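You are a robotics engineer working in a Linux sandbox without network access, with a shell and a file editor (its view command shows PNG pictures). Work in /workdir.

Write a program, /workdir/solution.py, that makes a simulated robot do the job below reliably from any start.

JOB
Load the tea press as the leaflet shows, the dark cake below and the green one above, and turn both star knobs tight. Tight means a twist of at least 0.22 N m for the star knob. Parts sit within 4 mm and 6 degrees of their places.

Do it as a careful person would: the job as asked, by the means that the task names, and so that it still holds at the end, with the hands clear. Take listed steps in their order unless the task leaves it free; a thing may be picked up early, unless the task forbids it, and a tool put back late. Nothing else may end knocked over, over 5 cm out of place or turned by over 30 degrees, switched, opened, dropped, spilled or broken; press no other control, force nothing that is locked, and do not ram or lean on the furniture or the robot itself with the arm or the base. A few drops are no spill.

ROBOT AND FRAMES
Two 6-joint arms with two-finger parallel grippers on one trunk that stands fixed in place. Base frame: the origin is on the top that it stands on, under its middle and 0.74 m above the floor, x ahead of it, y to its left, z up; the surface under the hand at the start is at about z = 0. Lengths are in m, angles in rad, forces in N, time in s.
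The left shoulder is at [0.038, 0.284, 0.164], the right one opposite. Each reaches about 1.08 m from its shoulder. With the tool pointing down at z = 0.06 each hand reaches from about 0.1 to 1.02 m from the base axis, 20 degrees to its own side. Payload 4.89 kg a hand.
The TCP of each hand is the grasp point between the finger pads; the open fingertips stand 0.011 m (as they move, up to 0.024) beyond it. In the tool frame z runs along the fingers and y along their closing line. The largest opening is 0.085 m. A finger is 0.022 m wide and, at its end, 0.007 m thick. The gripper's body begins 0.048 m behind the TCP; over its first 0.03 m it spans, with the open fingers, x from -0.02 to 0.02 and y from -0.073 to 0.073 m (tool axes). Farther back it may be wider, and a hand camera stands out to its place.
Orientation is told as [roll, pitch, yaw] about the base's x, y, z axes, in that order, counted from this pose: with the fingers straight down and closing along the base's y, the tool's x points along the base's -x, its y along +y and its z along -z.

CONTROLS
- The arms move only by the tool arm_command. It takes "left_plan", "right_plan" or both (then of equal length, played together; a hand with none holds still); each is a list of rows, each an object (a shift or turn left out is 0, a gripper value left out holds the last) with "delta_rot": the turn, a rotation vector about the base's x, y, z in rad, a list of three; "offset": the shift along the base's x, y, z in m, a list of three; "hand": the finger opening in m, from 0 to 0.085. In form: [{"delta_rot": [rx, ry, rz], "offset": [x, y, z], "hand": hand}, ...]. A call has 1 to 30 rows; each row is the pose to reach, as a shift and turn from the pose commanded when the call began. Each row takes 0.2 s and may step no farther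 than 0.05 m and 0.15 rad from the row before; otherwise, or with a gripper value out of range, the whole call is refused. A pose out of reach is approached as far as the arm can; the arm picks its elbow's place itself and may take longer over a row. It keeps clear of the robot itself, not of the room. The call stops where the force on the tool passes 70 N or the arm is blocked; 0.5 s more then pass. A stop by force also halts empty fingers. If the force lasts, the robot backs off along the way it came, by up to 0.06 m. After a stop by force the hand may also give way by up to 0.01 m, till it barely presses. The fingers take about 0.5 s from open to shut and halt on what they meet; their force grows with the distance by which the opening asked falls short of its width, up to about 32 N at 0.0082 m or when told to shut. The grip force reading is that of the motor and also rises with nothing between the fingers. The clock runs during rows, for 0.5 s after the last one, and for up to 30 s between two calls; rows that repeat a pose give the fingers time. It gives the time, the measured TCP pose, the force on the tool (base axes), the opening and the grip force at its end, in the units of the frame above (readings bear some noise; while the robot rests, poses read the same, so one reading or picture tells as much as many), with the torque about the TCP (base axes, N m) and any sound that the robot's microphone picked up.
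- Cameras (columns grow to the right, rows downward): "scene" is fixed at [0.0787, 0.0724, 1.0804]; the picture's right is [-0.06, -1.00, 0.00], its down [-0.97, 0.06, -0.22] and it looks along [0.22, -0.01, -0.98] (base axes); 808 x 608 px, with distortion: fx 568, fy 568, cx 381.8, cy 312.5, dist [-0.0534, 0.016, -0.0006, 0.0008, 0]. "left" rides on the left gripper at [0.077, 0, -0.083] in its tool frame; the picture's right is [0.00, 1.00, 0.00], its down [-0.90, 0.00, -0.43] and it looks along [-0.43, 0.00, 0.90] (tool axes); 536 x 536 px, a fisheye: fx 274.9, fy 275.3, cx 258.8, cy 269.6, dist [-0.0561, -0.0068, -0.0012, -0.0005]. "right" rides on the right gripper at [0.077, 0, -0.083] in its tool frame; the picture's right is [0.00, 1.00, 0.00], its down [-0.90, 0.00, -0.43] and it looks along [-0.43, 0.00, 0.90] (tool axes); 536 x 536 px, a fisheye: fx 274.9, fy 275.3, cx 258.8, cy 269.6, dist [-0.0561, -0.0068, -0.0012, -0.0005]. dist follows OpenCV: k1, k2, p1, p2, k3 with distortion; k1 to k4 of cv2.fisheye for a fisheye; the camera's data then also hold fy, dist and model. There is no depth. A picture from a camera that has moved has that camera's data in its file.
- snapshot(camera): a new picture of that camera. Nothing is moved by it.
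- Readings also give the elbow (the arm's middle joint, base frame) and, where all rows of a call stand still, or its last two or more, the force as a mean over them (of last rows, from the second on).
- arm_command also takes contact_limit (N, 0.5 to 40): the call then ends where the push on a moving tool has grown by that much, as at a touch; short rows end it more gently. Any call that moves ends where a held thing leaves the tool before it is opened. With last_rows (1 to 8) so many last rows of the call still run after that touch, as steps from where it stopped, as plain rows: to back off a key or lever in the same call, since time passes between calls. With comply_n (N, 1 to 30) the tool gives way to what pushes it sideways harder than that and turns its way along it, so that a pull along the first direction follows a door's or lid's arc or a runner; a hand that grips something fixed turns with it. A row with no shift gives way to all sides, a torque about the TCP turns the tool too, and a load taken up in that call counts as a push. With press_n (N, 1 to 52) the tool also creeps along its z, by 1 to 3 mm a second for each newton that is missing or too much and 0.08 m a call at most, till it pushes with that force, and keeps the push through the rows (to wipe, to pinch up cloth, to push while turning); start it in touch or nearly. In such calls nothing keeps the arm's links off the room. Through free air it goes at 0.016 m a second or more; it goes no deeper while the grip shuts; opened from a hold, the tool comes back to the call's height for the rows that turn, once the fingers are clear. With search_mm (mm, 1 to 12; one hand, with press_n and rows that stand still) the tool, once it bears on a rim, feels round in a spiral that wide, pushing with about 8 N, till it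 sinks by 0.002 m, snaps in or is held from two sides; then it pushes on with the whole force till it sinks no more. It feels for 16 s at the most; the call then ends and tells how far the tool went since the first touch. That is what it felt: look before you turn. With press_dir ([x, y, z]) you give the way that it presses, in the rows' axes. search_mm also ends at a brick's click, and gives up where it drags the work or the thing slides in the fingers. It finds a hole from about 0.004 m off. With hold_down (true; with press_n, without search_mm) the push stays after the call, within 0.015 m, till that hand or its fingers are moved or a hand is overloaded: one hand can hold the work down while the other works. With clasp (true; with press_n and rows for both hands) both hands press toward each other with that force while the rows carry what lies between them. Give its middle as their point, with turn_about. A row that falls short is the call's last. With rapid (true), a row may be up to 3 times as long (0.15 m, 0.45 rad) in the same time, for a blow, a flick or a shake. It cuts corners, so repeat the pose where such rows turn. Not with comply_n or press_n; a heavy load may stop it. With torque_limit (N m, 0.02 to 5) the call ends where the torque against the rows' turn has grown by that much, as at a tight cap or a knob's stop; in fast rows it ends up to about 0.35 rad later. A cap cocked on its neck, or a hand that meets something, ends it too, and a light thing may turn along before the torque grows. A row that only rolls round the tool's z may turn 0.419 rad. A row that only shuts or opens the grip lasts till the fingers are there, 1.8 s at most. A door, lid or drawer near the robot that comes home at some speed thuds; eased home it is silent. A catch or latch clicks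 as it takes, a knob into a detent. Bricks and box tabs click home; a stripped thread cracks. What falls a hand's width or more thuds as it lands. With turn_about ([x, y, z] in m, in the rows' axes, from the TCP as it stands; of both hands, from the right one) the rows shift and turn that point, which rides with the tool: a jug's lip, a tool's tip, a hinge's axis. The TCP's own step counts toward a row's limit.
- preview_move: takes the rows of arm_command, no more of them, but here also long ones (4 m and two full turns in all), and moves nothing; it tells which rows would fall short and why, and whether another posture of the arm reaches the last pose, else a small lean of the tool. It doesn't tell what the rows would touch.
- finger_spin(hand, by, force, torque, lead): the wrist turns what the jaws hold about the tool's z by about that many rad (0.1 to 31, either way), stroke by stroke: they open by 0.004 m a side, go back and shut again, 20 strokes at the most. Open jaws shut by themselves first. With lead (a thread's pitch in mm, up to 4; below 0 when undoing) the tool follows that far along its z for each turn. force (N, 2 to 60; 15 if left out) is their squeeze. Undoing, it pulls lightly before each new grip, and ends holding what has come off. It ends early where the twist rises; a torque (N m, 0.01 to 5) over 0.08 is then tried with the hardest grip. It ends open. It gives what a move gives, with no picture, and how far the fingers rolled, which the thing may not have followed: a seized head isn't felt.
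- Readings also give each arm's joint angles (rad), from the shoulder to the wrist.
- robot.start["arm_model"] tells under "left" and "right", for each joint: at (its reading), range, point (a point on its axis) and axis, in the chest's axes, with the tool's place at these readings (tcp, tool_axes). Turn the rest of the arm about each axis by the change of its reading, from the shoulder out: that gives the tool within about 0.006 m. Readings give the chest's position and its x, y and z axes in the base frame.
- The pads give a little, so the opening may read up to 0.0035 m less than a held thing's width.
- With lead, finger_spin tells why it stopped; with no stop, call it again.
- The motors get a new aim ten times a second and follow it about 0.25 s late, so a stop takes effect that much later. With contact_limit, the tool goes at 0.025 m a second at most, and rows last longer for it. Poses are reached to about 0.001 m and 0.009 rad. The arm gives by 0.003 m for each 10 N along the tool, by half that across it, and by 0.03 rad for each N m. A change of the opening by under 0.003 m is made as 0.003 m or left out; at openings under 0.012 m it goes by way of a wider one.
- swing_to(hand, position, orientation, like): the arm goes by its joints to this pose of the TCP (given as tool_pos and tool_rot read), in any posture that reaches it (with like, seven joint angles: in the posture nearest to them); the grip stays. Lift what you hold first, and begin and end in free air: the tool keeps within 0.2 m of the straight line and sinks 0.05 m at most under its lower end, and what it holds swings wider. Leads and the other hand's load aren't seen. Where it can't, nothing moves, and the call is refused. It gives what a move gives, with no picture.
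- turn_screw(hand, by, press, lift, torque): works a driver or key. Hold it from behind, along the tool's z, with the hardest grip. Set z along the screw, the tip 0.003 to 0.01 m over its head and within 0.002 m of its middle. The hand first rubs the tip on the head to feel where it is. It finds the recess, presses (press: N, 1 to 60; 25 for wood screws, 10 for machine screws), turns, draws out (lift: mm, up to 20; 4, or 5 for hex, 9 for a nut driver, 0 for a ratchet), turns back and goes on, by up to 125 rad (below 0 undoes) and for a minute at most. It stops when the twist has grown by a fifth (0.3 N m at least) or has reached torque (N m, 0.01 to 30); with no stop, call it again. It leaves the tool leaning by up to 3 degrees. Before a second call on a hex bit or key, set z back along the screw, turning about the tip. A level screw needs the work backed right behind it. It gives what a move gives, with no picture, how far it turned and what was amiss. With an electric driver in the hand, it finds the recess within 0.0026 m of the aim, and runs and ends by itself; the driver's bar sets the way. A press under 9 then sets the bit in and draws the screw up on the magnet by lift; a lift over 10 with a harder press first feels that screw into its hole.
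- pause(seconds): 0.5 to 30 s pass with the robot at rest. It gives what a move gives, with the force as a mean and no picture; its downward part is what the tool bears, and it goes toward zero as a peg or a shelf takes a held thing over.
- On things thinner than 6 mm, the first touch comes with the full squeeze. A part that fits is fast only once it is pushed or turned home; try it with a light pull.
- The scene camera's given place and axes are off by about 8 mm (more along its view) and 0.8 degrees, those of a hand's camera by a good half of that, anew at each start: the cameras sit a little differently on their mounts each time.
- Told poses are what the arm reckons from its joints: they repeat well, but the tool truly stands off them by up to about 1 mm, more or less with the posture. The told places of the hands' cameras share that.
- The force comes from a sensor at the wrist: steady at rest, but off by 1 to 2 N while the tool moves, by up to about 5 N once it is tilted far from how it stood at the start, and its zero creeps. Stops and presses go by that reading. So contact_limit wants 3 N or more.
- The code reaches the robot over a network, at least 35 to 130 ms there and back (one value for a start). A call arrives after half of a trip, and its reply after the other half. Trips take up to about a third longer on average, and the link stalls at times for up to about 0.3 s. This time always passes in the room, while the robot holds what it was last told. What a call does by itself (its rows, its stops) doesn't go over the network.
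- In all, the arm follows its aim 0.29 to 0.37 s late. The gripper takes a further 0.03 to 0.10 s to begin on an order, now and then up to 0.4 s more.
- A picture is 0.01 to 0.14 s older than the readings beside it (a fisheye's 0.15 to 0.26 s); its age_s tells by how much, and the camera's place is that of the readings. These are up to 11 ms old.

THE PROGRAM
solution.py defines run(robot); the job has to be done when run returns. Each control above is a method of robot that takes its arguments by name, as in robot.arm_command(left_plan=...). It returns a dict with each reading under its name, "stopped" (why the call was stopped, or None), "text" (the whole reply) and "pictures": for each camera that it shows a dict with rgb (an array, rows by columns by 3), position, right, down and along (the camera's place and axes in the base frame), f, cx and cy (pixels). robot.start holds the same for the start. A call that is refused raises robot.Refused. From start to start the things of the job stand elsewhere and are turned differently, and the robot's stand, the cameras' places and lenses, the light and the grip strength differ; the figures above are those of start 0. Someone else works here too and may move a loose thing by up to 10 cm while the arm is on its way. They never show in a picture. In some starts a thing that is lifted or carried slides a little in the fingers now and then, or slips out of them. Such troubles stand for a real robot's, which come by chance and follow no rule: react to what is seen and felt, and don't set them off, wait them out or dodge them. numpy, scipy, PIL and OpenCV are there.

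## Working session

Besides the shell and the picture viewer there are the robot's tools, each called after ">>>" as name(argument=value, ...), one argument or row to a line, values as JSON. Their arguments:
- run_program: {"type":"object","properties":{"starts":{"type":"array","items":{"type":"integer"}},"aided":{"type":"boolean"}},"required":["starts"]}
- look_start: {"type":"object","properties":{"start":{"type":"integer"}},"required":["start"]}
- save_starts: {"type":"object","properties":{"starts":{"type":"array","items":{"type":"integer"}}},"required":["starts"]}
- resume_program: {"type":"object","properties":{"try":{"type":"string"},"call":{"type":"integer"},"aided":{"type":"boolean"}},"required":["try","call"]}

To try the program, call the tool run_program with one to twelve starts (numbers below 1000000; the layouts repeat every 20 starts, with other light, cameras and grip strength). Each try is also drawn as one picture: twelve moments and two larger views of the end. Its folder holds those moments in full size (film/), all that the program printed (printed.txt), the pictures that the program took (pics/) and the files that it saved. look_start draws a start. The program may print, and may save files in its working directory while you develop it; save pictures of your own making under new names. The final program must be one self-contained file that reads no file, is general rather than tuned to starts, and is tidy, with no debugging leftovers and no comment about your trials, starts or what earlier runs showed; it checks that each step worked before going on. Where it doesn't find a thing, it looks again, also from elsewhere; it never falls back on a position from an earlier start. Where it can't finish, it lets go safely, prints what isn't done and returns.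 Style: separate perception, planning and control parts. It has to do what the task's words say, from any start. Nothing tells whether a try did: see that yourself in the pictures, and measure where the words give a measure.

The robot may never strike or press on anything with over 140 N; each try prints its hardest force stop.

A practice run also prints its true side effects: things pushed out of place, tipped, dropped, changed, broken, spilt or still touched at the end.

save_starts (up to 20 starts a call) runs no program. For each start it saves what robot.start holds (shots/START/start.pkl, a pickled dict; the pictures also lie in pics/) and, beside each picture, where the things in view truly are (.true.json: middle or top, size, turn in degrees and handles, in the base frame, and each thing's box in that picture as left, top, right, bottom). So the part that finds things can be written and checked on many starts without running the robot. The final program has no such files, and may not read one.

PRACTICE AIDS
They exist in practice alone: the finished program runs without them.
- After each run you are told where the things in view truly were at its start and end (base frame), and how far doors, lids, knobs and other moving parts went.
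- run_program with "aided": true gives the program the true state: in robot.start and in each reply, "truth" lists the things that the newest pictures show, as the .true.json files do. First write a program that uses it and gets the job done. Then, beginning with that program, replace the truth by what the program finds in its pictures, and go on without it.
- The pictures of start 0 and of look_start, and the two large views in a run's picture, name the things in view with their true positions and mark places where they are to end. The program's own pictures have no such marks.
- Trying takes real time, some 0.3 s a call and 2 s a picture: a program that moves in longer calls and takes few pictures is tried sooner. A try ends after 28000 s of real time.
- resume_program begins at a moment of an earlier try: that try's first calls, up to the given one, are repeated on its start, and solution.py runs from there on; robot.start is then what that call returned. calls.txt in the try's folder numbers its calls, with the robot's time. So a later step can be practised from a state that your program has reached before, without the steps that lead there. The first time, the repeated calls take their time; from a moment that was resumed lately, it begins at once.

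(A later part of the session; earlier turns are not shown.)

```bash
cd /workdir && cat src/a_things.py src/b_perception.py
```

```text
"""Load the tea press as its leaflet shows and turn both star knobs tight.

The file has five parts: the things of the job, perception, planning, control,
and the job itself.  Lengths are in m, angles in rad, forces in N.

A pose is an array (x, y, z, yaw, pitch, spin): a turn about z, then about the
new y, then about the new z.  The pose of a part is that of the middle of its
foot.  In a hand's frame x points away from its camera, y along the closing
line and z up the gripper.
"""

import copy
from collections import namedtuple
from dataclasses import dataclass
from functools import lru_cache, partial
from itertools import islice, product

import cv2
import numpy as np
from scipy.optimize import least_squares
from scipy.spatial.transform import Rotation

X, Y, Z, YAW, PITCH = range(5)
UP = np.array([0.0, 0.0, 1.0])


class Failure(Exception):
    """A step of the job could not be done."""


def pose_of(x=0.0, y=0.0, z=0.0, yaw=0.0, pitch=0.0, spin=0.0):
    return np.array([x, y, z, yaw, pitch, spin], float)


def axes_of(poses):
    """The rotation matrix of a pose, or those of a stack of poses."""
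    return Rotation.from_euler("ZYZ", np.asarray(poses)[..., 3:]).as_matrix()


def to_outer(poses, points):
    """Points given in the frame of a pose (or of several), in the frame around it."""
    return points @ np.swapaxes(axes_of(poses), -1, -2) + np.asarray(poses)[..., None, :3]


def to_inner(pose, points):
    return (points - pose[:3]) @ axes_of(pose)


def pose_from(position, axes):
    """The pose with this place and these axes."""
    yaw = direction_of(axes[:, Z])
    pitch = np.arccos(np.clip(axes[Z, Z], -1, 1))
    return pose_of(*position, yaw, pitch, direction_of(axes[:, X] @ axes_of(pose_of(yaw=yaw, pitch=pitch))))


def pose_within(frame, pose):
    """A pose, told in the frame of another."""
    return pose_from(to_inner(frame, pose[:3]), axes_of(frame).T @ axes_of(pose))


def heading(angle):
    return np.array([np.cos(angle), np.sin(angle)])


def direction_of(vector):
    return np.arctan2(vector[Y], vector[X])


def wrap(angle, period=2 * np.pi):
    return (angle + period / 2) % period - period / 2


def gap(a, b):
    """The level distance between two places."""
    return float(np.hypot(a[0] - b[0], a[1] - b[1]))


# ---------------------------------------------------------------------------
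# The things of the job
# ---------------------------------------------------------------------------

# An edge is a row (point, level normal, slope, change).  A camera sees it while it
# lies behind the edge by less than slope times its height above it.  The change,
# where it is known, is that of red, green and blue along the normal.
TOP, FOOT = 1e3, 0.0
ANY_CHANGE = (0.0, 0.0, 0.0)


def round_edge(radius, z, slope=TOP, centre=(0.0, 0.0), count=48, wave=0.0, change=ANY_CHANGE):
    """A level circle; with a wave, a rosette of six lobes; with a negative radius, facing inward."""
    angle = np.arange(count) * 2 * np.pi / count
    reach = radius * (1 + wave * np.cos(6 * angle))
    normal = angle + np.arctan(6 * radius * wave * np.sin(6 * angle) / reach)
    flat = np.zeros(count)
    return np.column_stack([reach[:, None] * heading(angle).T + centre, flat + z,
                            heading(normal).T, flat, flat + slope, np.tile(change, (count, 1))])


def box_edge(half_x, half_y, z, slope=TOP, counts=(20, 8), change=ANY_CHANGE):
    """A level rectangle without its corners."""
    rows = []
    for side in (-1, 1):
        rows += [(t * half_x, side * half_y, z, 0, side, 0, slope, *change)
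                 for t in np.linspace(-0.9, 0.9, counts[0])]
        rows += [(side * half_x, t * half_y, z, side, 0, 0, slope, *change)
                 for t in np.linspace(-0.8, 0.8, counts[1])]
    return np.array(rows, float)


# A colour is a tint and how much that varies.  A tint is told against the table's: log brightness,
# warmth (red against blue) and rosiness (both against green), which the light hardly changes.
Colour = namedtuple("Colour", "tint blur")
TABLE = Colour((0.0, 0.0, 0.0), (0.5, 0.12, 0.04))
TEAL = Colour((-0.1, -0.56, -0.20), (0.6, 0.18, 0.10))
BRASS = Colour((0.4, 0.75, -0.74), (0.6, 0.32, 0.24))
STEEL = Colour((0.5, -0.40, 0.025), (0.35, 0.14, 0.05))
BROWN = Colour((-0.35, -0.05, 0.09), (0.3, 0.13, 0.035))
GREEN = Colour((0.05, -0.13, -0.52), (0.4, 0.15, 0.13))
BEECH = Colour((0.6, 0.04, -0.13), (0.28, 0.13, 0.06))
RED = Colour((0.1, 0.15, 0.25), (0.4, 0.17, 0.07))
BLACK = Colour((-0.4, -0.46, 0.045), (0.4, 0.14, 0.045))

# A drum is a slice of a part between two heights and two distances from its spine.
Drum = namedtuple("Drum", "inner outer bottom top colour")


@dataclass(frozen=True, eq=False)
class Kind:
    """What a part is like."""
    name: str
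    length: float
    width: float        # across the jaws
    tip: float          # how high above its foot the fingertips take it
    face: tuple         # inner and outer half width of its top face
    drums: tuple        # from the foot up
    edges: np.ndarray   # those that show while it stands upright
    sided: bool = False     # whether its top differs from its foot

    @property
    def height(self):
        return self.drums[-1].top

    @property
    def colour(self):
        return self.drums[-1].colour

    @property
    def waist(self):
        """The height of the middle of its widest drum."""
        drum = max(self.drums, key=lambda drum: (drum.outer, drum.top - drum.bottom))
        return (drum.bottom + drum.top) / 2

    @property
    def spine(self):
        """Points along the middle line of a long part's foot; for any other, the middle of its foot."""
        half = (self.length - self.width) / 2 * (self.length > 2 * self.width)
        return np.outer(np.linspace(-half, half, 1 + int(half / 0.01)), (1, 0, 0))

    def off_spine(self, points):
        """How far points of its own frame are from its axis, or from the middle line of a long part."""
        if self.length < 2 * self.width:
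            return np.hypot(points[..., X], points[..., Y])
        return np.maximum(np.abs(points[..., X]) - (self.length - self.width) / 2, np.abs(points[..., Y]))


ROD_OFFSET, ROD_RADIUS, ROD_TOP = 0.065, 0.005, 0.150
PLATE_HALF, PLATE_TOP = (0.100, 0.055), 0.016
BOSS_RADIUS, BOSS_TOP = 0.0229, 0.024
SCREW_PLACE, SCREW_RADIUS, SCREW_TOP = (0.086, 0.040), 0.00515, 0.0192
THREAD_PITCH = 0.0015
LEAFLET_HALF, LEAFLET_TOP, LEAFLET_LEAN, LEAFLET_DEPTH = 0.21, 0.265, 0.15, 0.195

RING = Kind("mould ring", 0.058, 0.058, 0.010, (0.025, 0.029), (Drum(0.025, 0.029, 0, 0.030, STEEL),),
            np.vstack([round_edge(0.029, 0.030), round_edge(0.025, 0.030)]))
DARK_CAKE = Kind("dark tea cake", 0.0465, 0.0465, 0.006, (0.0, 0.021), (Drum(0, 0.023, 0, 0.017, BROWN),),
                 np.vstack([round_edge(-0.0232, 0.015, FOOT, change=(1.5, -3.3, 1.3)),
                            round_edge(0.0232, 0.002, FOOT, change=(-1.5, 3.3, -1.3))]))
GREEN_CAKE = Kind("green tea cake", 0.0465, 0.0465, 0.006, (0.0, 0.021), (Drum(0, 0.023, 0, 0.017, GREEN),),
                  np.vstack([round_edge(0.0232, 0.0155), round_edge(0.0232, 0.0015, FOOT)]))
PLUNGER = Kind("plunger", 0.058, 0.058, 0.0075, (0.0, 0.0235),
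               (Drum(0, 0.0235, 0, 0.008, BEECH), Drum(0, 0.029, 0.008, 0.016, BEECH),
                Drum(0, 0.0235, 0.016, 0.024, BEECH)),
               np.vstack([round_edge(0.0235, 0.0222), round_edge(0.029, 0.016, 0.7), round_edge(0.029, 0.008, FOOT)]))
CAP = Kind("pressure cap", 0.058, 0.058, 0.004, (0.0, 0.024),
           (Drum(0.025, 0.029, 0, 0.006, BRASS), Drum(0, 0.029, 0.006, 0.017, BRASS),
            Drum(0, 0.024, 0.017, 0.022, BRASS)),
           np.vstack([round_edge(0.024, 0.022), round_edge(0.029, 0.017, 1.0), round_edge(0.029, 0.0, FOOT)]),
           sided=True)
BAR = Kind("yoke bar", 0.180, 0.034, 0.004, (0.0, 0.017), (Drum(0, 0.017, 0, 0.018, RED),),
           np.vstack([box_edge(0.090, 0.017, 0.018), box_edge(0.090, 0.017, 0.0, FOOT)]
                     + [round_edge(0.0065, 0.018, centre=(side * ROD_OFFSET, 0), count=16) for side in (-1, 1)]))
KNOB = Kind("star knob", 0.041, 0.040, 0.006, (0.005, 0.018),
            (Drum(0.0045, 0.0105, 0, 0.011, BRASS), Drum(0.0045, 0.019, 0.011, 0.024, BLACK)),
            np.vstack([round_edge(0.0187, 0.0235, wave=0.09, count=60),
                       round_edge(0.0187, 0.011, FOOT, wave=0.09, count=60),
                       round_edge(0.0047, 0.024, wave=0.09, count=24)]),
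            sided=True)
CAKES = (DARK_CAKE, GREEN_CAKE)
KINDS = (RING, DARK_CAKE, GREEN_CAKE, PLUNGER, CAP, BAR, KNOB)


@dataclass(eq=False)
class Part:
    """A part as it was last seen."""
    kind: Kind
    pose: np.ndarray
    trust: float = 1.0

    @property
    def middle(self):
        return to_outer(self.pose, self.kind.waist * UP[None])[0]

    @property
    def hull(self):
        """Points on the outer rims of its drums."""
        kind = self.kind
        rims = np.vstack([round_edge(drum.outer, z, count=18)[:, :3]
                          for drum in kind.drums for z in (drum.bottom, drum.top)])
        return to_outer(self.pose, np.vstack(rims + kind.spine[:, None]))

    @property
    def upright(self):
        """Whether it stands the right way up on the bare table."""
        return not self.pose[Z] and not self.pose[PITCH]

    @property
    def flat(self):
        """Whether it lies level on the bare table, one way up or the other."""
        return self.upright or (self.pose[Z], self.pose[PITCH]) == (self.kind.height, np.pi)

    @property
    def on_edge(self):
        return bool(abs(np.cos(self.pose[PITCH])) < 0.4)

    def laid_flat(self, overturned):
        """The same part flat on the table, one way up or the other."""
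        yaw = direction_of(axes_of(self.pose)[:, X])
        return Part(self.kind, pose_of(*self.middle[:2], overturned * self.kind.height, yaw, overturned * np.pi),
                    self.trust)


# A layer is a step of the leaflet: a part, and the heights of its foot where it
# begins to enter what lies below and where it ends.
Layer = namedtuple("Layer", "kind entry seat")
LAYERS = (
    Layer(RING, 0.024, 0.016),
    Layer(DARK_CAKE, 0.046, 0.024),
    Layer(PLUNGER, 0.046, 0.041),
    Layer(RING, 0.065, 0.057),
    Layer(GREEN_CAKE, 0.087, 0.065),
    Layer(PLUNGER, 0.087, 0.082),
    Layer(CAP, 0.106, 0.100),
    Layer(BAR, ROD_TOP, 0.122),
)
BAR_TOP = LAYERS[-1].seat + BAR.height


# ---------------------------------------------------------------------------
# Perception
# ---------------------------------------------------------------------------

WORK_AREA = ((-0.10, 0.72), (-0.62, 0.62))


class View:
    """A picture together with the place of its camera, and the fingers before it as balls (x, y, z, radius)."""

    def __init__(self, picture, correction=np.zeros(6), table=None, fingers=()):
        self.lens, self.fingers = picture, fingers
        self.rgb = np.asarray(picture["rgb"])
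        axes = np.array([picture[key] for key in ("right", "down", "along")], float).T
        self.told = np.array(picture["position"], float), Rotation.from_matrix(axes).as_matrix()
        self.correct(correction)
        self.table = self.table_colour() if table is None else table

    def correct(self, correction):
        """Shift and turn the camera, in its own axes, off its told place."""
        position, axes = self.told
        self.position = position + axes @ correction[:3]
        self.axes = axes @ Rotation.from_rotvec(correction[3:]).as_matrix()

    def inside(self, position, axes):
        """The same view, told in another frame."""
        other = copy.copy(self)
        other.position, other.axes = (self.position - position) @ axes, axes.T @ self.axes
        return other

    def project(self, points, precision=np.float32):
        lens, k = self.lens, self.lens["dist"]
        x, y, z = np.moveaxis((points - self.position) @ self.axes, -1, 0)
        radius = np.hypot(x, y) + 1e-12
        angle = np.arctan2(radius, z)
        if lens["model"] == "fisheye":
            t = np.minimum(angle, 1.5) ** 2
            scale = angle * (1 + t * (k[0] + t * (k[1] + t * (k[2] + t * k[3])))) / radius
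        else:
            tangent = np.tan(np.minimum(angle, 1.2))
            t = np.minimum(tangent, 1.2) ** 2
            scale = tangent * (1 + t * (k[0] + t * (k[1] + t * k[4]))) / radius
        return np.stack([lens["cx"] + lens["f"] * x * scale,
                         lens["cy"] + lens["fy"] * y * scale], -1).astype(precision)

    def shows(self, points, border=2):
        pixels, size = self.project(points), np.array(self.rgb.shape[1::-1])
        return np.all((pixels > border) & (pixels < size - 1 - border), -1)

    def unhidden(self, balls):
        """For each pixel, 0 where the fingers or the given balls cover it, else 1."""
        mask = np.ones(self.rgb.shape[:2], np.float32)
        for ball in (*self.fingers, *balls):
            radius = 1.2 * self.lens["f"] * ball[3] / np.linalg.norm(ball[:3] - self.position)
            cv2.circle(mask, self.project(ball[:3], int).tolist(), int(radius), 0, -1)
        return mask

    def colours(self, points):
        return sample(np.float32(self.rgb), self.project(points))

    def table_colour(self):
        """The commonest colour of the work area: the white balance of this camera."""
        grid = level_grid((0.05, 0.45), (-0.45, 0.45), 0.0, 0.01)
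        colours = self.colours(grid)[self.shows(grid)]
        warm = colours[(colours[:, 0] > 1.15 * colours[:, 2]) & (colours[:, 0] > 30)]
        return np.median(warm if len(warm) > 100 else self.rgb.reshape(-1, 3), 0)

    def tints(self, points):
        return self.tints_of(self.colours(points))

    def tints_of(self, colours):
        red, green, blue = np.moveaxis(np.log((colours + 3) / (self.table + 3)), -1, 0)
        return np.stack([(red + green + blue) / 3, red - blue, red + blue - 2 * green], -1)

    @lru_cache(maxsize=3)
    def blurred(self, blur):
        return cv2.GaussianBlur(np.float32(self.rgb), (0, 0), blur)

    @lru_cache(maxsize=9)
    def slope(self, blur):
        """The picture's colour gradient along its columns and its rows."""
        return [cv2.Sobel(self.blurred(blur), -1, *order, scale=blur / 8) for order in ((1, 0), (0, 1))]


def sample(image, pixels):
    return cv2.remap(image, pixels[..., 0], pixels[..., 1], cv2.INTER_LINEAR)


def level_grid(x_range, y_range, z, step):
    x, y = np.meshgrid(np.arange(*x_range, step), np.arange(*y_range, step), indexing="ij")
    return np.stack([x, y, np.full_like(x, z)], -1)


def area_round(place, reach):
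    return np.add.outer(place[:2], (-reach, reach))


def likeness(tints, colour, lenience=1.0):
    """How much tints are like a colour, from 0 to 1; lenience widens the range of brightness."""
    off = (tints - colour.tint) / colour.blur / (lenience, 1, 1)
    return np.exp(-0.5 * np.sum(off ** 2, -1)).astype(np.float32)


def peaks(score, count, floor, spacing):
< truncated lines 362-578 >
...else cv2.GaussianBlur(tints, (0, 0), 1.5)
        like = likeness(smooth, kind.colour) * valid
        yaws = np.radians(np.arange(0, 180, 7.5)) if kind is BAR else [0.0]
        scores = np.array([average(like, face) - average(like, around)
                           for face, around in (face_masks(kind, yaw, step) for yaw in yaws)])
        for cell in peaks(scores.max(0), 5, 0.15, int(0.6 * kind.length / step)):
            top = view.position + sight[cell] * (floor + kind.height - view.position[2]) / sight[cell][2]
            yield kind, pose_of(top[0], top[1], floor, yaws[scores[:, cell[0], cell[1]].argmax()])


def colour_match(view, kind, pose, shade=0.0):
    """How well the top face of a part at this pose has the colour of its kind."""
    points = level_grid((-kind.length / 2, kind.length / 2), (-kind.width / 2, kind.width / 2), kind.height, 0.002)
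    off = kind.off_spine(points)
    points = points[(off > kind.face[0] + 0.001) & (off < kind.face[1] - 0.001)]
    tint = np.median(view.tints(to_outer(pose, points)[None])[0], 0) - (shade, 0, 0)
    return float(likeness(tint, kind.colour, 1.5))


def table_round(view, kind, pose):
    """The share of bare table round a part, and the log brightness of that."""
    points = round_edge(kind.width / 2 + 0.02, 0.0)[:, :3]
    points[:, X] += np.sign(points[:, X]) * (kind.length - kind.width) / 2
    tints = view.tints(to_outer(pose, points)[None])[0]
    bare = likeness(tints, TABLE, 2.0) > 0.25
    return bare.mean(), np.median(tints[bare, 0]) if bare.any() else 0.0


def fit_part(view, kind, start, reach):
    """The part of this kind that stands upright within reach of start, with the trust in it."""
    turn = {BAR: 0.1, KNOB: np.pi / 6}.get(kind, 0.0)
    pose, support = fit_outline(view, kind.edges, start, pose_of(reach, reach, yaw=turn))
    bare, shade = (1.0, 0.0) if pose[Z] else table_round(view, kind, pose)
    return Part(kind, pose, support * colour_match(view, kind, pose, shade) ** 0.3 * min(1.0, bare / 0.5))


def find_parts(view, area=WORK_AREA, floor=0.0):
    """All that looks like a part, the most trusted first."""
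    parts = [fit_part(view, kind, pose, 0.012) for kind, pose in spot_parts(view, area, floor)]
    return sorted(parts, key=distrust)


# -- A part that has fallen and may lie in any way

def stands_in(views, part):
    """Whether all views show a part upright on the table, and at the same place."""
    fits = [fit_part(view, part.kind, part.pose, 0.008) for view in views]
    return all(a.trust > 0.7 and gap(a.pose, b.pose) < 0.003 for a in fits for b in fits)


def cap_overturned(views, cap):
    """Whether a cap that lies flat lacks the dark shoulder that shows round its top."""
    contrasts = []
    for view in views:
        pose = fit_part(view, CAP, pose_of(*cap.middle[:2]), 0.004).pose
        rim, face = (np.median(view.tints(to_outer(pose, round_edge(radius, CAP.height)[:, :3])[None])[..., 0])
                     for radius in (0.0272, 0.020))
        contrasts.append(rim - face)
    return bool(np.median(contrasts) > -0.12)


class Shape:
    """Points on the faces and the edges of a part, told from its middle."""

    def __init__(self, kind):
        self.kind, faces, edges = kind, [], []
        for number, drum in enumerate(kind.drums):
            for off, side in ((drum.outer, 1), (drum.inner, -1))[:1 + bool(drum.inner)]:
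                edges += [self.rim(off, z) for z in (drum.bottom, drum.top)]
                for z, span in self.strips(drum.bottom, drum.top):
                    faces += [(*row[:3], *(side * span * row[3:]), number) for row in self.rim(off, z)]
            for off, span in self.strips(drum.inner, drum.outer):
                for z, side in ((drum.bottom, -1), (drum.top, 1)):
                    faces += [(*row[:3], *(side * span * np.linalg.norm(row[3:]) * UP), number)
                              for row in self.rim(off, z)]
        self.faces, self.edges = np.array(faces), np.vstack(edges)
        self.skin = np.vstack([self.edges[::3, :3], self.faces[::23, :3]])

    @staticmethod
    def strips(low, high):
        count = int(np.ceil((high - low) / 0.005))
        return [(low + (k + 0.5) * (high - low) / count, (high - low) / count) for k in range(count)]

    def rim(self, off, z):
        """Points round the spine, each with a normal as long as the stretch that it stands for."""
        kind = self.kind
        half = (kind.length - kind.width) / 2 + off
        if kind is BAR:
            rows = box_edge(half, off, z - kind.waist, counts=(18, 4))
            return np.column_stack([rows[:, :3], rows[:, 3:6] * (off / 2, half / 9, 0)])
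        rows = round_edge(off, z - kind.waist, count=int(8 + 800 * off))
        return np.column_stack([rows[:, :3], rows[:, 3:6] * 2 * np.pi * off / len(rows)])

    def bare(self, rows, sight):
        """Those rows that the part itself does not cover from the direction sight."""
        probes = rows[:, None, :3] + np.arange(0.002, 0.06, 0.002)[:, None] * sight
        off, z = self.kind.off_spine(probes), probes[..., Z] + self.kind.waist
        inside = [(off > drum.inner) & (off < drum.outer) & (z > drum.bottom) & (z < drum.top)
                  for drum in self.kind.drums]
        return rows[~np.any(inside, (0, 2))]


def ways_to_lie(kind):
    """For each of a few tilts, the axes of a part that has it and points this way or that."""
    if kind is BAR:
        turns = [[(yaw, *tilt) for yaw in range(0, 180, 20)] for tilt in ((0, 0), (0, 90), (35, 0), (-35, 0))]
    else:
        turns = [[(yaw, pitch, 0) for yaw in range(0, 360 if pitch % 180 else 1, 30 if pitch == 90 else 45)]
                 for pitch in range(0, 181 if kind.sided else 91, 45)]
    return [Rotation.from_euler("ZYX", row, degrees=True).as_matrix() for row in turns]


MIRRORING = -0.3        # the least odds for steel, which may mirror the table


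class Hunt:
    """The search for a part of one kind in several views of the same place."""

    def __init__(self, views, kind, distance, twins=()):
        """distance tells how far points are from all that is known; twins are the like of the part, as balls."""
        self.views, self.kind, self.distance = views, kind, distance
        self.shape = Shape(kind)
        self.maps = [np.dstack([self.odds(view, drum.colour) for drum in kind.drums]) * view.unhidden(twins)[..., None]
                     for view in views]

    @staticmethod
    def odds(view, colour):
        """For each pixel, from -1 where it surely has another colour to 1 where it has this one."""
        tints = view.tints_of(view.blurred(1.2 if colour is BROWN else 0.7))
        like = likeness(tints, colour, 1.5)
        ground = 0.7 * (likeness(tints, TABLE) + likeness(tints, TEAL))
        odds = (like - ground - 0.02) / (like + ground + 0.05)
        return odds.clip(MIRRORING if colour is STEEL else -1)

    def places(self, area, count):
        """The places within an area where the views agree best on a patch of the right colour."""
        step, radius = 0.005, self.kind.length / 2
        off = np.linalg.norm(level_grid(*[(-radius - 0.02, radius + 0.022)] * 2, 0.0, step), axis=-1)
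        grids = np.array([level_grid(*area, z, step) for z in np.arange(0.012, 0.17, 0.012)])
        scores = []
        for grid in grids:
            total, weight = 0, 0.5
            for view, odds in zip(self.views, self.maps):
                sight = grid - view.position
                shown = view.shows(grid) & (np.hypot(sight[..., X], sight[..., Y]) < -1.4 * sight[..., Z])
                like = sample(odds.max(-1), view.project(grid))
                total = total + shown * (average(like, off < radius) - average(like, off > radius + 0.005))
                weight = weight + shown
            room = self.distance(grid)
            scores.append(total / weight * (room > -0.005) * (np.minimum(room, grid[..., Z]) < 0.035))
        scores = np.array(scores)
        return [grids[(scores[:, row, column].argmax(), row, column)]
                for row, column in peaks(scores.max(0), count, 0.03, int(radius / step))]

    def score(self, middles, turns, blur):
        """How well the views show the part in each of some poses, which are all much like the first."""
        shape, total = self.shape, 0
        for view, odds in zip(self.views, self.maps):
            sights = np.einsum("nij,ni->nj", turns, view.position - middles)
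            sights /= np.linalg.norm(sights, axis=1, keepdims=True)
            faces = shape.bare(shape.faces[shape.faces[:, 3:6] @ sights[0] > 0], sights[0])
            like = sample(odds, view.project(faces[:, :3] @ np.swapaxes(turns, 1, 2) + middles[:, None]))
            like = np.atleast_3d(like)[:, np.arange(len(faces)), faces[:, 6].astype(int)]
            total = total + np.sum(like * (sights @ faces[:, 3:6].T).clip(0), 1) / (self.kind.length * self.kind.width)
            across = np.linalg.svd(view.position - middles[:1])[2][1:]
            halo = (self.kind.length / 2 + 0.012) * heading(np.arange(24) * np.pi / 12).T @ across
            total = total - 1.5 * sample(odds[..., -1], view.project(halo + middles[:, None])).clip(0).mean(1)
            edges = shape.bare(shape.edges, sights[0])
            lengths = np.linalg.norm(edges[:, 3:], axis=1)
            points, tangents = (rows @ np.swapaxes(turns, 1, 2)
                                for rows in (edges[:, :3], np.cross(UP, edges[:, 3:]) / lengths[:, None]))
            strength = np.log1p(edge_strength(view, points + middles[:, None], tangents, blur) / 1.5).clip(0, 1.8)
            total = total + 0.2 * (strength - 0.7) @ lengths / (self.kind.length + self.kind.width)
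        return total / len(self.views) - 40 * (np.abs(self.gaps(middles, turns)) - 0.003).clip(0)

    def gaps(self, middles, turns):
        """How far the part is, in each of some poses, from the table and all that stands on it."""
        points = self.shape.skin @ np.swapaxes(turns, 1, 2) + middles[:, None]
        return np.minimum(self.distance(points), points[..., Z]).min(1)

    def climb(self, middle, turn, blurs, tilt=0.0):
        """Better a pose by drawing new ones like the best, and rest each on what is below; returns a Part."""
        chance, count = np.random.default_rng(0), 160 if tilt else 80
        spans = np.array([self.kind.length / 6] * 2 + [0.008, tilt, tilt, 0.25])
        changes = chance.normal(size=(count, 6)) * spans
        changes[0] = 0
        for blur in blurs:
            turns = Rotation.from_rotvec(changes[:, 3:]).as_matrix() @ turn
            changes[:, Z] -= self.gaps(middle + changes[:, :3], turns)
            scores = self.score(middle + changes[:, :3], turns, blur)
            order = np.argsort(-scores)[:count // 8]
            best = changes[order]
            changes = best[0] + chance.normal(size=(count, len(best))) @ (best - best[0]) / np.sqrt(len(best))
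            changes[0] = best[0]
        turn = turns[order[0]]
        if turn[Z, Z] < 0 and not self.kind.sided:
            turn = turn * (1, -1, -1)
        return Part(self.kind, pose_from(middle + best[0, :3] - self.kind.waist * turn[:, Z], turn), scores.max())

    def refine(self, middle, turn, tilt=0.2):
        blurs = np.repeat((2.0, 1.3, 0.8), (2, 2, 5))
        part = self.climb(middle, turn, blurs)
        return self.climb(part.middle, axes_of(part.pose), blurs, tilt) if tilt else part

    def find(self, area, hints=()):
        """The likeliest pose of the part within an area or near some hinted places, as a Part, or None."""
        places = self.places(area, 3)
        places += [hint for hint in hints if all(np.linalg.norm(hint - place) > 0.015 for place in places)]
        if not places:
            return None
        fits = [min((self.climb(place, turn, (3.0, 2.0, 2.0)) for place in places for turn in turns), key=distrust)
                for turns in ways_to_lie(self.kind)]
        part = min((self.refine(fit.middle, axes_of(fit.pose)) for fit in fits), key=distrust)
        if self.kind.sided:
            part = min(part, self.refine(part.middle, axes_of(part.pose) * (1, -1, -1)), key=distrust)
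        overturned = part.pose[PITCH] > np.pi / 2
        flat = part.laid_flat(overturned)
        level = self.refine(flat.middle, axes_of(flat.pose), tilt=0.0)
        flat = level.laid_flat(overturned)
        return flat if level.trust > part.trust - 0.2 and level.middle[Z] < flat.middle[Z] + 0.003 else part


# -- A part between the jaws; the views and the poses are told in the hand's frame

def fit_grasped_part(view, kind, expected):
    """The part that the jaws have just shut on, while it still stands on the table."""
    slack = pose_of(0.002, 0.0015, spin={BAR: 0.01, KNOB: 0.3}.get(kind, 0.0))
    near, support = fit_outline(view, kind.edges, expected, slack)
    start = scan_outline(view, kind.edges, near, X, np.arange(-kind.length / 3, kind.length / 3, 0.0004))
    far, other = fit_outline(view, kind.edges, start, slack)
    return Part(kind, far, other) if other > support + 0.05 else Part(kind, near, support)


def face_marks(view, part):
    """The clearest edges of the pattern on a part's top face, to be used like its own edges."""
    kind = part.kind
    points = level_grid((-0.02, 0.02), (-0.02, 0.02), kind.height, 0.001).reshape(-1, 3)
    points = points[np.hypot(points[:, 0], points[:, 1]) < kind.face[1] - 0.002]
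    normals = np.column_stack([heading(np.arange(8) * np.pi / 8).T, np.zeros(8)])
    marks = np.array([(*point, *normal, TOP, *ANY_CHANGE) for point in points for normal in normals])
    strength = outline_strength(view, marks, part.pose[None], 0.8).reshape(len(points), -1)
    best = np.argsort(-strength.max(1))[:150]
    return marks[best * len(normals) + strength[best].argmax(1)]


class Grip:
    """How a part looks in the jaws when it is taken, to tell later how far it has slid."""

    def __init__(self, view, part):
        self.kind, self.edges = part.kind, part.kind.edges
        if self.kind in CAKES:
            self.edges = np.vstack([self.edges, face_marks(view, part)])
        self.pose = self.fit(view, part.pose, 0.0015, 0.03)[0]

    def fit(self, view, start, reach, lean):
        turn = {BAR: 0.01, KNOB: 0.1}.get(self.kind, 0.05 * (self.kind in CAKES))
        return fit_outline(view, self.edges, start, pose_of(reach, 0.001, reach, pitch=lean, spin=turn))

    def slide(self, view):
        """The change of the part's pose since the last look: straight down, unless the picture says otherwise."""
        shifts = np.arange(min(self.kind.tip - self.kind.height, -0.012), 0.002, 0.0002)
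        straight = scan_outline(view, self.edges, self.pose, Z, shifts)
        poses = np.array([straight, self.fit(view, straight, 0.008, 0.25)[0]])
        scores = outline_score(view, visible_edges(view, self.edges, straight), poses) * (1.2, 1.0)
        change = poses[scores.argmax()] - self.pose
        self.pose[Z] += change[Z]
        return change
```

View /workdir/runs/033_start1000/film.png

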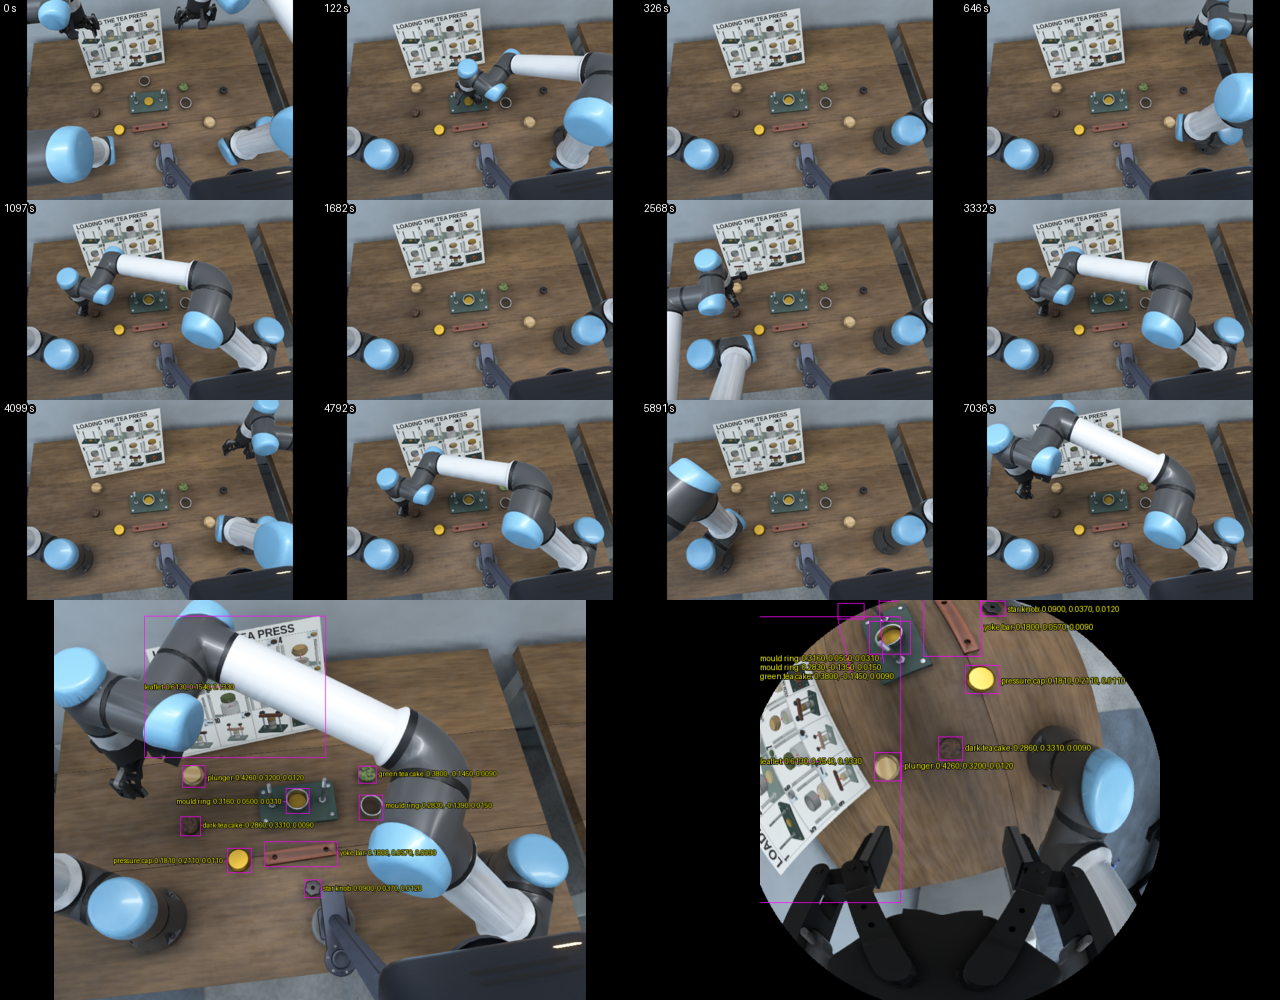

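View /workdir/runs/033_start6105/film.png

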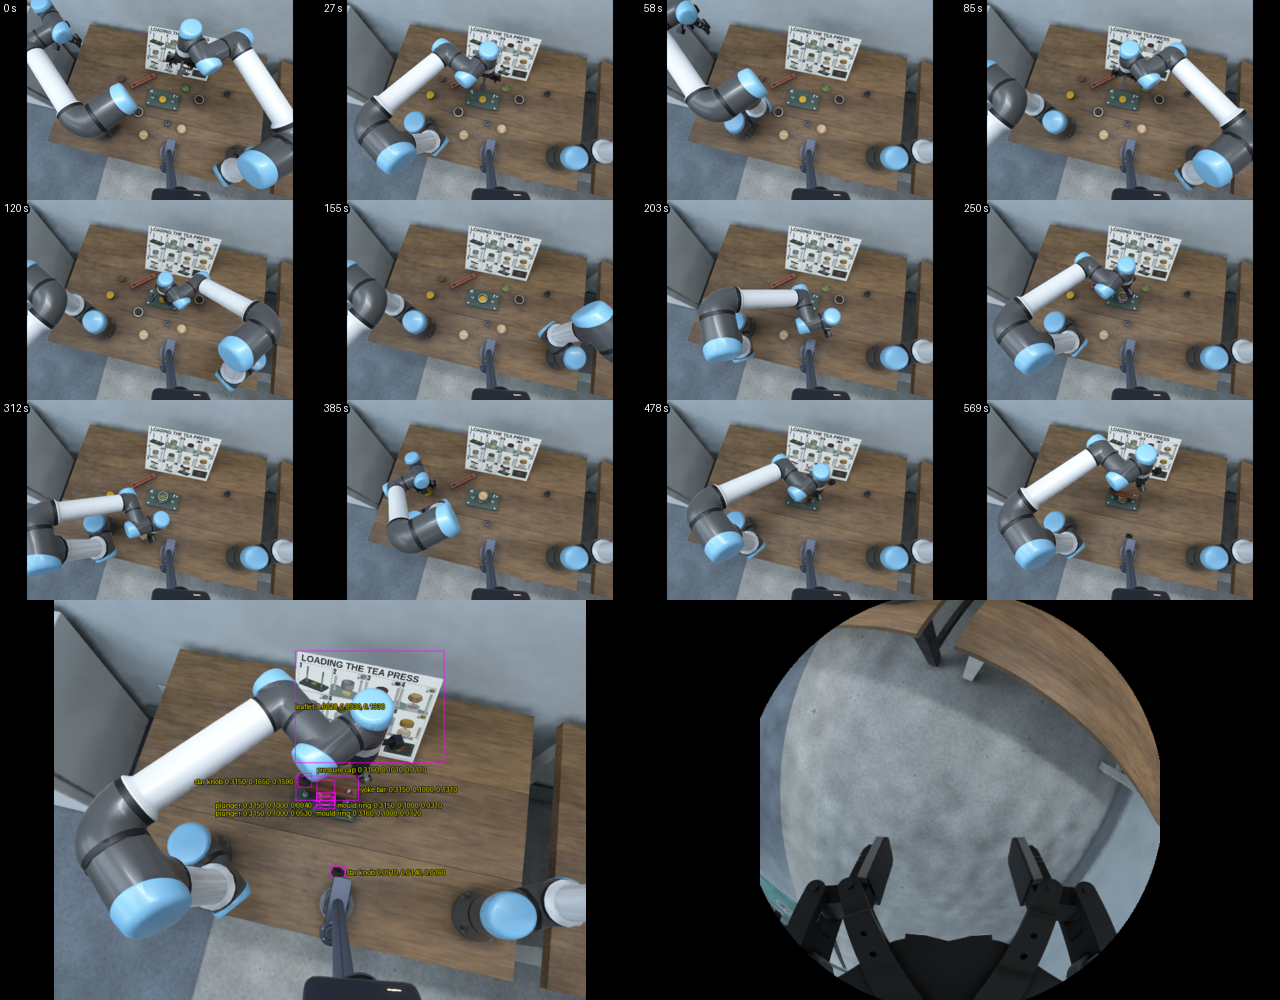

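```bash
cd /workdir && sed -n 95,330p src/b_perception.py
```

```text
def area_round(place, reach):
    return np.add.outer(place[:2], (-reach, reach))


def likeness(tints, colour, lenience=1.0):
    """How much tints are like a colour, from 0 to 1; lenience widens the range of brightness."""
    off = (tints - colour.tint) / colour.blur / (lenience, 1, 1)
    return np.exp(-0.5 * np.sum(off ** 2, -1)).astype(np.float32)


def peaks(score, count, floor, spacing):
    """The indices of the best places of a map, no two of them close together."""
    score, found = score.copy(), []
    while len(found) < count and score.max() > floor:
        row, column = np.unravel_index(score.argmax(), score.shape)
        found.append((row, column))
        cv2.circle(score, (int(column), int(row)), spacing, floor, -1)
    return found


# -- Fitting a known outline to a picture

def edge_strength(view, points, tangents, blur, change=np.zeros(3)):
    """How much the picture changes across edges: in the given way, or in any way more than along them."""
    pixels = view.project(points)
    along = view.project(points + 1e-3 * tangents) - pixels
    along /= np.linalg.norm(along, axis=-1, keepdims=True) + 1e-9
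    by_column, by_row = (sample(slope, pixels) for slope in view.slope(blur))
    across = by_row * along[..., :1] - by_column * along[..., 1:]
    length = by_column * along[..., :1] + by_row * along[..., 1:]
    excess = np.linalg.norm(across, axis=-1) - np.linalg.norm(length, axis=-1)
    if change.any():
        percent = 100 * across / (sample(view.blurred(2.0), pixels) + 10)
        excess = np.where(change.any(-1), np.sum(percent * change, -1), excess)
    return excess.clip(0)


def visible_edges(view, edges, pose):
    sight = to_inner(pose, view.position) - edges[:, :3]
    facing = np.sum(sight * edges[:, 3:6], 1) + edges[:, 6] * sight[:, 2] > 0
    return edges[facing & view.shows(to_outer(pose, edges[:, :3]))]


def outline_strength(view, edges, poses, blur):
    tangents = np.cross(UP, edges[:, 3:6]) @ np.swapaxes(axes_of(poses), -1, -2)
    return edge_strength(view, to_outer(poses, edges[:, :3]), tangents, blur, edges[:, 7:])


def outline_score(view, edges, poses, blur=0.8):
    return np.log1p(outline_strength(view, edges, poses, blur) / 1.5).mean(1)


def scan_outline(view, edges, start, axis, shifts):
    """The best of the poses that lie off start along one axis."""
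    poses = start + np.outer(shifts, np.eye(6)[axis])
    return poses[outline_score(view, visible_edges(view, edges, start), poses, 1.0).argmax()]


def fit_outline(view, edges, start, spans):
    """The pose, about within spans of start, at which the edges lie best on the picture's.

    Each round draws new poses like the best of the round before.  Also returns
    the share of the edges that the picture shows in the end.
    """
    chance = np.random.default_rng(0)
    free = np.count_nonzero(spans)
    count, kept = 12 * free ** 2, 4 * free
    pose = np.array(start, float)
    poses = pose + chance.uniform(-1, 1, (6 * count, 6)) * spans
    pixel = np.linalg.norm(view.position - pose[:3]) / view.lens["f"]
    spread = np.max(spans[:3]) / pixel / 4
    for _ in range(5 * free):
        seen = visible_edges(view, edges, pose)
        if len(seen) < 0.25 * len(edges):
            return pose, 0.0
        blur = next((blur for blur in (0.8, 1.3, 2.0) if spread < 1.2 * blur), 3.0)
        poses[0] = pose
        score = outline_score(view, seen, poses, blur)
        best = poses[np.argsort(-score)[:kept]]
        pose = best[0]
        pixels = view.project(to_outer(best, seen[:, :3]))
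        spread = np.median(np.linalg.norm(pixels - pixels[0], axis=-1))
        if spread < 0.1:
            break
        poses = pose + chance.normal(size=(count, kept)) @ (best - pose) / np.sqrt(kept)
        poses = poses.clip(start - 1.5 * spans, start + 1.5 * spans)
    return pose, float(np.mean(outline_strength(view, seen, pose[None], 0.8) > 2.0))


# -- The press, which also serves to calibrate the hands' cameras

def find_press(views):
    """The rough pose of the empty press: a teal plate round a yellow boss."""
    step = 0.004
    grid = level_grid(*WORK_AREA, PLATE_TOP, step)
    patch = level_grid((-0.12, 0.122), (-0.12, 0.122), 0.0, step)
    radius = np.linalg.norm(patch, axis=-1)
    best = 0.1, None
    for view in views:
        tints = view.tints(grid)
        teal = likeness(tints, TEAL) * view.shows(grid)
        yellow = average(likeness(tints, BRASS, 1.3), radius < 0.02)
        for yaw in np.radians(np.arange(0, 180, 10)):
            beyond = np.max(np.abs(to_inner(pose_of(yaw=yaw), patch)[..., :2]) - PLATE_HALF, -1)
            plate = average(teal, (beyond < 0) & (radius > 0.026))
            score = (plate - average(teal, (beyond > 0) & (beyond < 0.015))) * np.sqrt(yellow.clip(0))
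            if score.max() > best[0]:
                best = score.max(), pose_of(*grid.reshape(-1, 3)[score.argmax(), :2], yaw=yaw)
    return best[1]


def average(image, mask):
    return cv2.filter2D(image.astype(np.float32), -1, mask.astype(np.float32) / mask.sum(),
                        borderType=cv2.BORDER_CONSTANT)


def press_edges(camera):
    """The edges of the empty press as seen from camera."""
    plate = box_edge(*PLATE_HALF, PLATE_TOP, counts=(24, 14), change=(1.0, -0.5, -0.5))
    plate[np.sum((camera - plate[:, :3]) * plate[:, 3:6], 1) > 0, Z] = 0.0
    screws = [round_edge(SCREW_RADIUS, SCREW_TOP, centre=np.multiply(SCREW_PLACE, corner), count=16,
                         change=(-0.4, -0.3, -0.3)) for corner in ((1, 1), (1, -1), (-1, 1), (-1, -1))]
    return np.vstack([plate, round_edge(BOSS_RADIUS, BOSS_TOP, count=64, change=(-0.5, -0.5, 0.3))] + screws)


def nearest_edges(view, edges, pose, reach):
    """Where the picture shows each edge within reach pixels, and the edge's normal there."""
    pixels = view.project(to_outer(pose, edges[:, :3]))
    along = view.project(to_outer(pose, edges[:, :3] + 1e-3 * np.cross(UP, edges[:, 3:6]))) - pixels
    normals = along[:, ::-1] * (-1, 1) / np.linalg.norm(along, axis=1, keepdims=True)
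    shifts = np.arange(-reach, reach + 0.01, 0.1)
    probes = (pixels[:, None] + shifts[:, None] * normals[:, None]).astype(np.float32)
    change = sum(np.sum(sample(slope, probes) * edges[:, None, 7:], -1) * normals[:, axis, None]
                 for axis, slope in enumerate(view.slope(0.8)))
    smooth = cv2.GaussianBlur(change, (0, 0), 5.0, sigmaY=0.01)
    return pixels + shifts[smooth.argmax(1), None] * normals, normals


def calibrate(views, press, correction):
    """Fit the pose of the press and the mounting error of the camera that took the views.

    Also returns the median misfit in pixels.
    """
    free = [X, Y, YAW]
    press, guess = press.copy(), np.r_[press[free], correction]
    models = [press_edges(to_inner(press, view.position)) for view in views]

    def adopt(values):
        press[free] = values[:3]
        for view in views:
            view.correct(values[3:])

    def misfit(values):
        adopt(values)
        rows = [np.sum((view.project(to_outer(press, edges[:, :3]), float) - pixels) * normals, 1)
                for view, edges, (pixels, normals) in zip(views, models, found)]
        return np.concatenate(rows + [values[3:6] / 0.01, values[6:] / 0.02])

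    for reach in (18, 12, 7, 4, 2, 2):
        adopt(guess)
        found = [nearest_edges(view, edges, press, reach) for view, edges in zip(views, models)]
        guess = least_squares(misfit, guess, loss="cauchy", f_scale=reach / 5, x_scale=1e-3, max_nfev=12).x
    error = float(np.median(np.abs(misfit(guess))))
    return press, guess[3:], error


# -- The far end of the table, and the leaflet on its stand

def find_table_end(views):
    """How far ahead the table ends."""
    grid = level_grid((0.5, 1.1), (-0.5, 0.5), 0.0, 0.01)
    bare = np.any([view.shows(grid) & (likeness(view.tints(grid), TABLE, 2.0) > 0.3) for view in views], 0)
    return grid[np.argmax(np.cumsum(bare.mean(1) - 0.15)), 0, X]


def find_leaflet(views):
    """The pose of the leaflet: the middle of its foot line, with x pointing behind it."""
    rim = np.array([(a, b) for a in np.linspace(-1, 1, 9) for b in (0, 1)]
                   + [(a, b) for a in (-1, 1) for b in np.linspace(0.1, 0.9, 6)])
    size = np.array([[0, LEAFLET_HALF, 0], [LEAFLET_LEAN, 0, LEAFLET_TOP]])
    inward = np.where(np.abs(rim - (0, 0.5)) == (1, 0.5), np.sign((0, 0.5) - rim), 0)
    inward = inward @ (size / np.linalg.norm(size, axis=1, keepdims=True))
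    papers = []
    for view in views:
        tints = np.log((np.float32(view.rgb) + 3) / (view.table + 3))
        papers.append(((tints.min(-1) > 0.3) & (tints[..., 2] > tints[..., 0])).astype(np.float32))
    pose, spans = pose_of(0.5), np.array([0.3, 0.4, 0, 0.6, 0, 0])
    for count, margin in ((21, 0.025), (9, 0.012), (9, 0.006), (9, 0.004)):
        axes = [np.linspace(-span, span, count) if span else [0.0] for span in spans]
        poses = pose + np.stack(np.meshgrid(*axes), -1).reshape(-1, 6)
        score = 0
        for view, paper in zip(views, papers):
            inner, outer = (sample(paper, view.project(to_outer(poses, rim @ size + side * margin * inward)))
                            for side in (1, -1))
            score = score + np.mean(inner * (1 - outer), 1)
        pose, spans = poses[score.argmax()], spans * 3 / (count - 1)
    return pose if score.max() > 0.4 else None


# -- Loose parts

def distrust(part):
    return -part.trust


def face_masks(kind, yaw, step):
    """The top face of a part on a small map, and what lies round it."""
    half = step * np.ceil((kind.length / 2 + 0.02) / step)
    patch = to_inner(pose_of(yaw=yaw), level_grid((-half, half + step / 2), (-half, half + step / 2), 0.0, step))
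    off = kind.off_spine(patch)
    inner, outer = kind.face
    around = (off > kind.width / 2 + 0.008) & (off < kind.width / 2 + 0.018)
    return (off >= inner) & (off <= outer), around | (off < inner - 0.005)


def spot_parts(view, area, floor):
    """Places whose colour and size suit a part that stands at the height floor."""
    step, level = 0.002, floor + 0.02
    grid = level_grid(*area, level, step)
    sight = grid - view.position
    valid = view.shows(grid) & (np.hypot(sight[..., 0], sight[..., 1]) < -1.6 * sight[..., 2])
    tints = view.tints(grid).astype(np.float32)
    table = valid * likeness(tints, TABLE)
    shade = [cv2.GaussianBlur(cv2.resize(image, None, fx=0.25, fy=0.25, interpolation=cv2.INTER_AREA), (0, 0), 5)
             for image in (table * tints[..., 0], table + 1e-3)]
    tints[..., 0] -= cv2.resize(shade[0] / shade[1], tints.shape[1::-1])
    for kind in KINDS:
        smooth = tints if kind is RING else cv2.GaussianBlur(tints, (0, 0), 1.5)
        like = likeness(smooth, kind.colour) * valid
        yaws = np.radians(np.arange(0, 180, 7.5)) if kind is BAR else [0.0]
        scores = np.array([average(like, face) - average(like, around)
                           for face, around in (face_masks(kind, yaw, step) for yaw in yaws)])
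        for cell in peaks(scores.max(0), 5, 0.15, int(0.6 * kind.length / step)):
            top = view.position + sight[cell] * (floor + kind.height - view.position[2]) / sight[cell][2]
            yield kind, pose_of(top[0], top[1], floor, yaws[scores[:, cell[0], cell[1]].argmax()])
```

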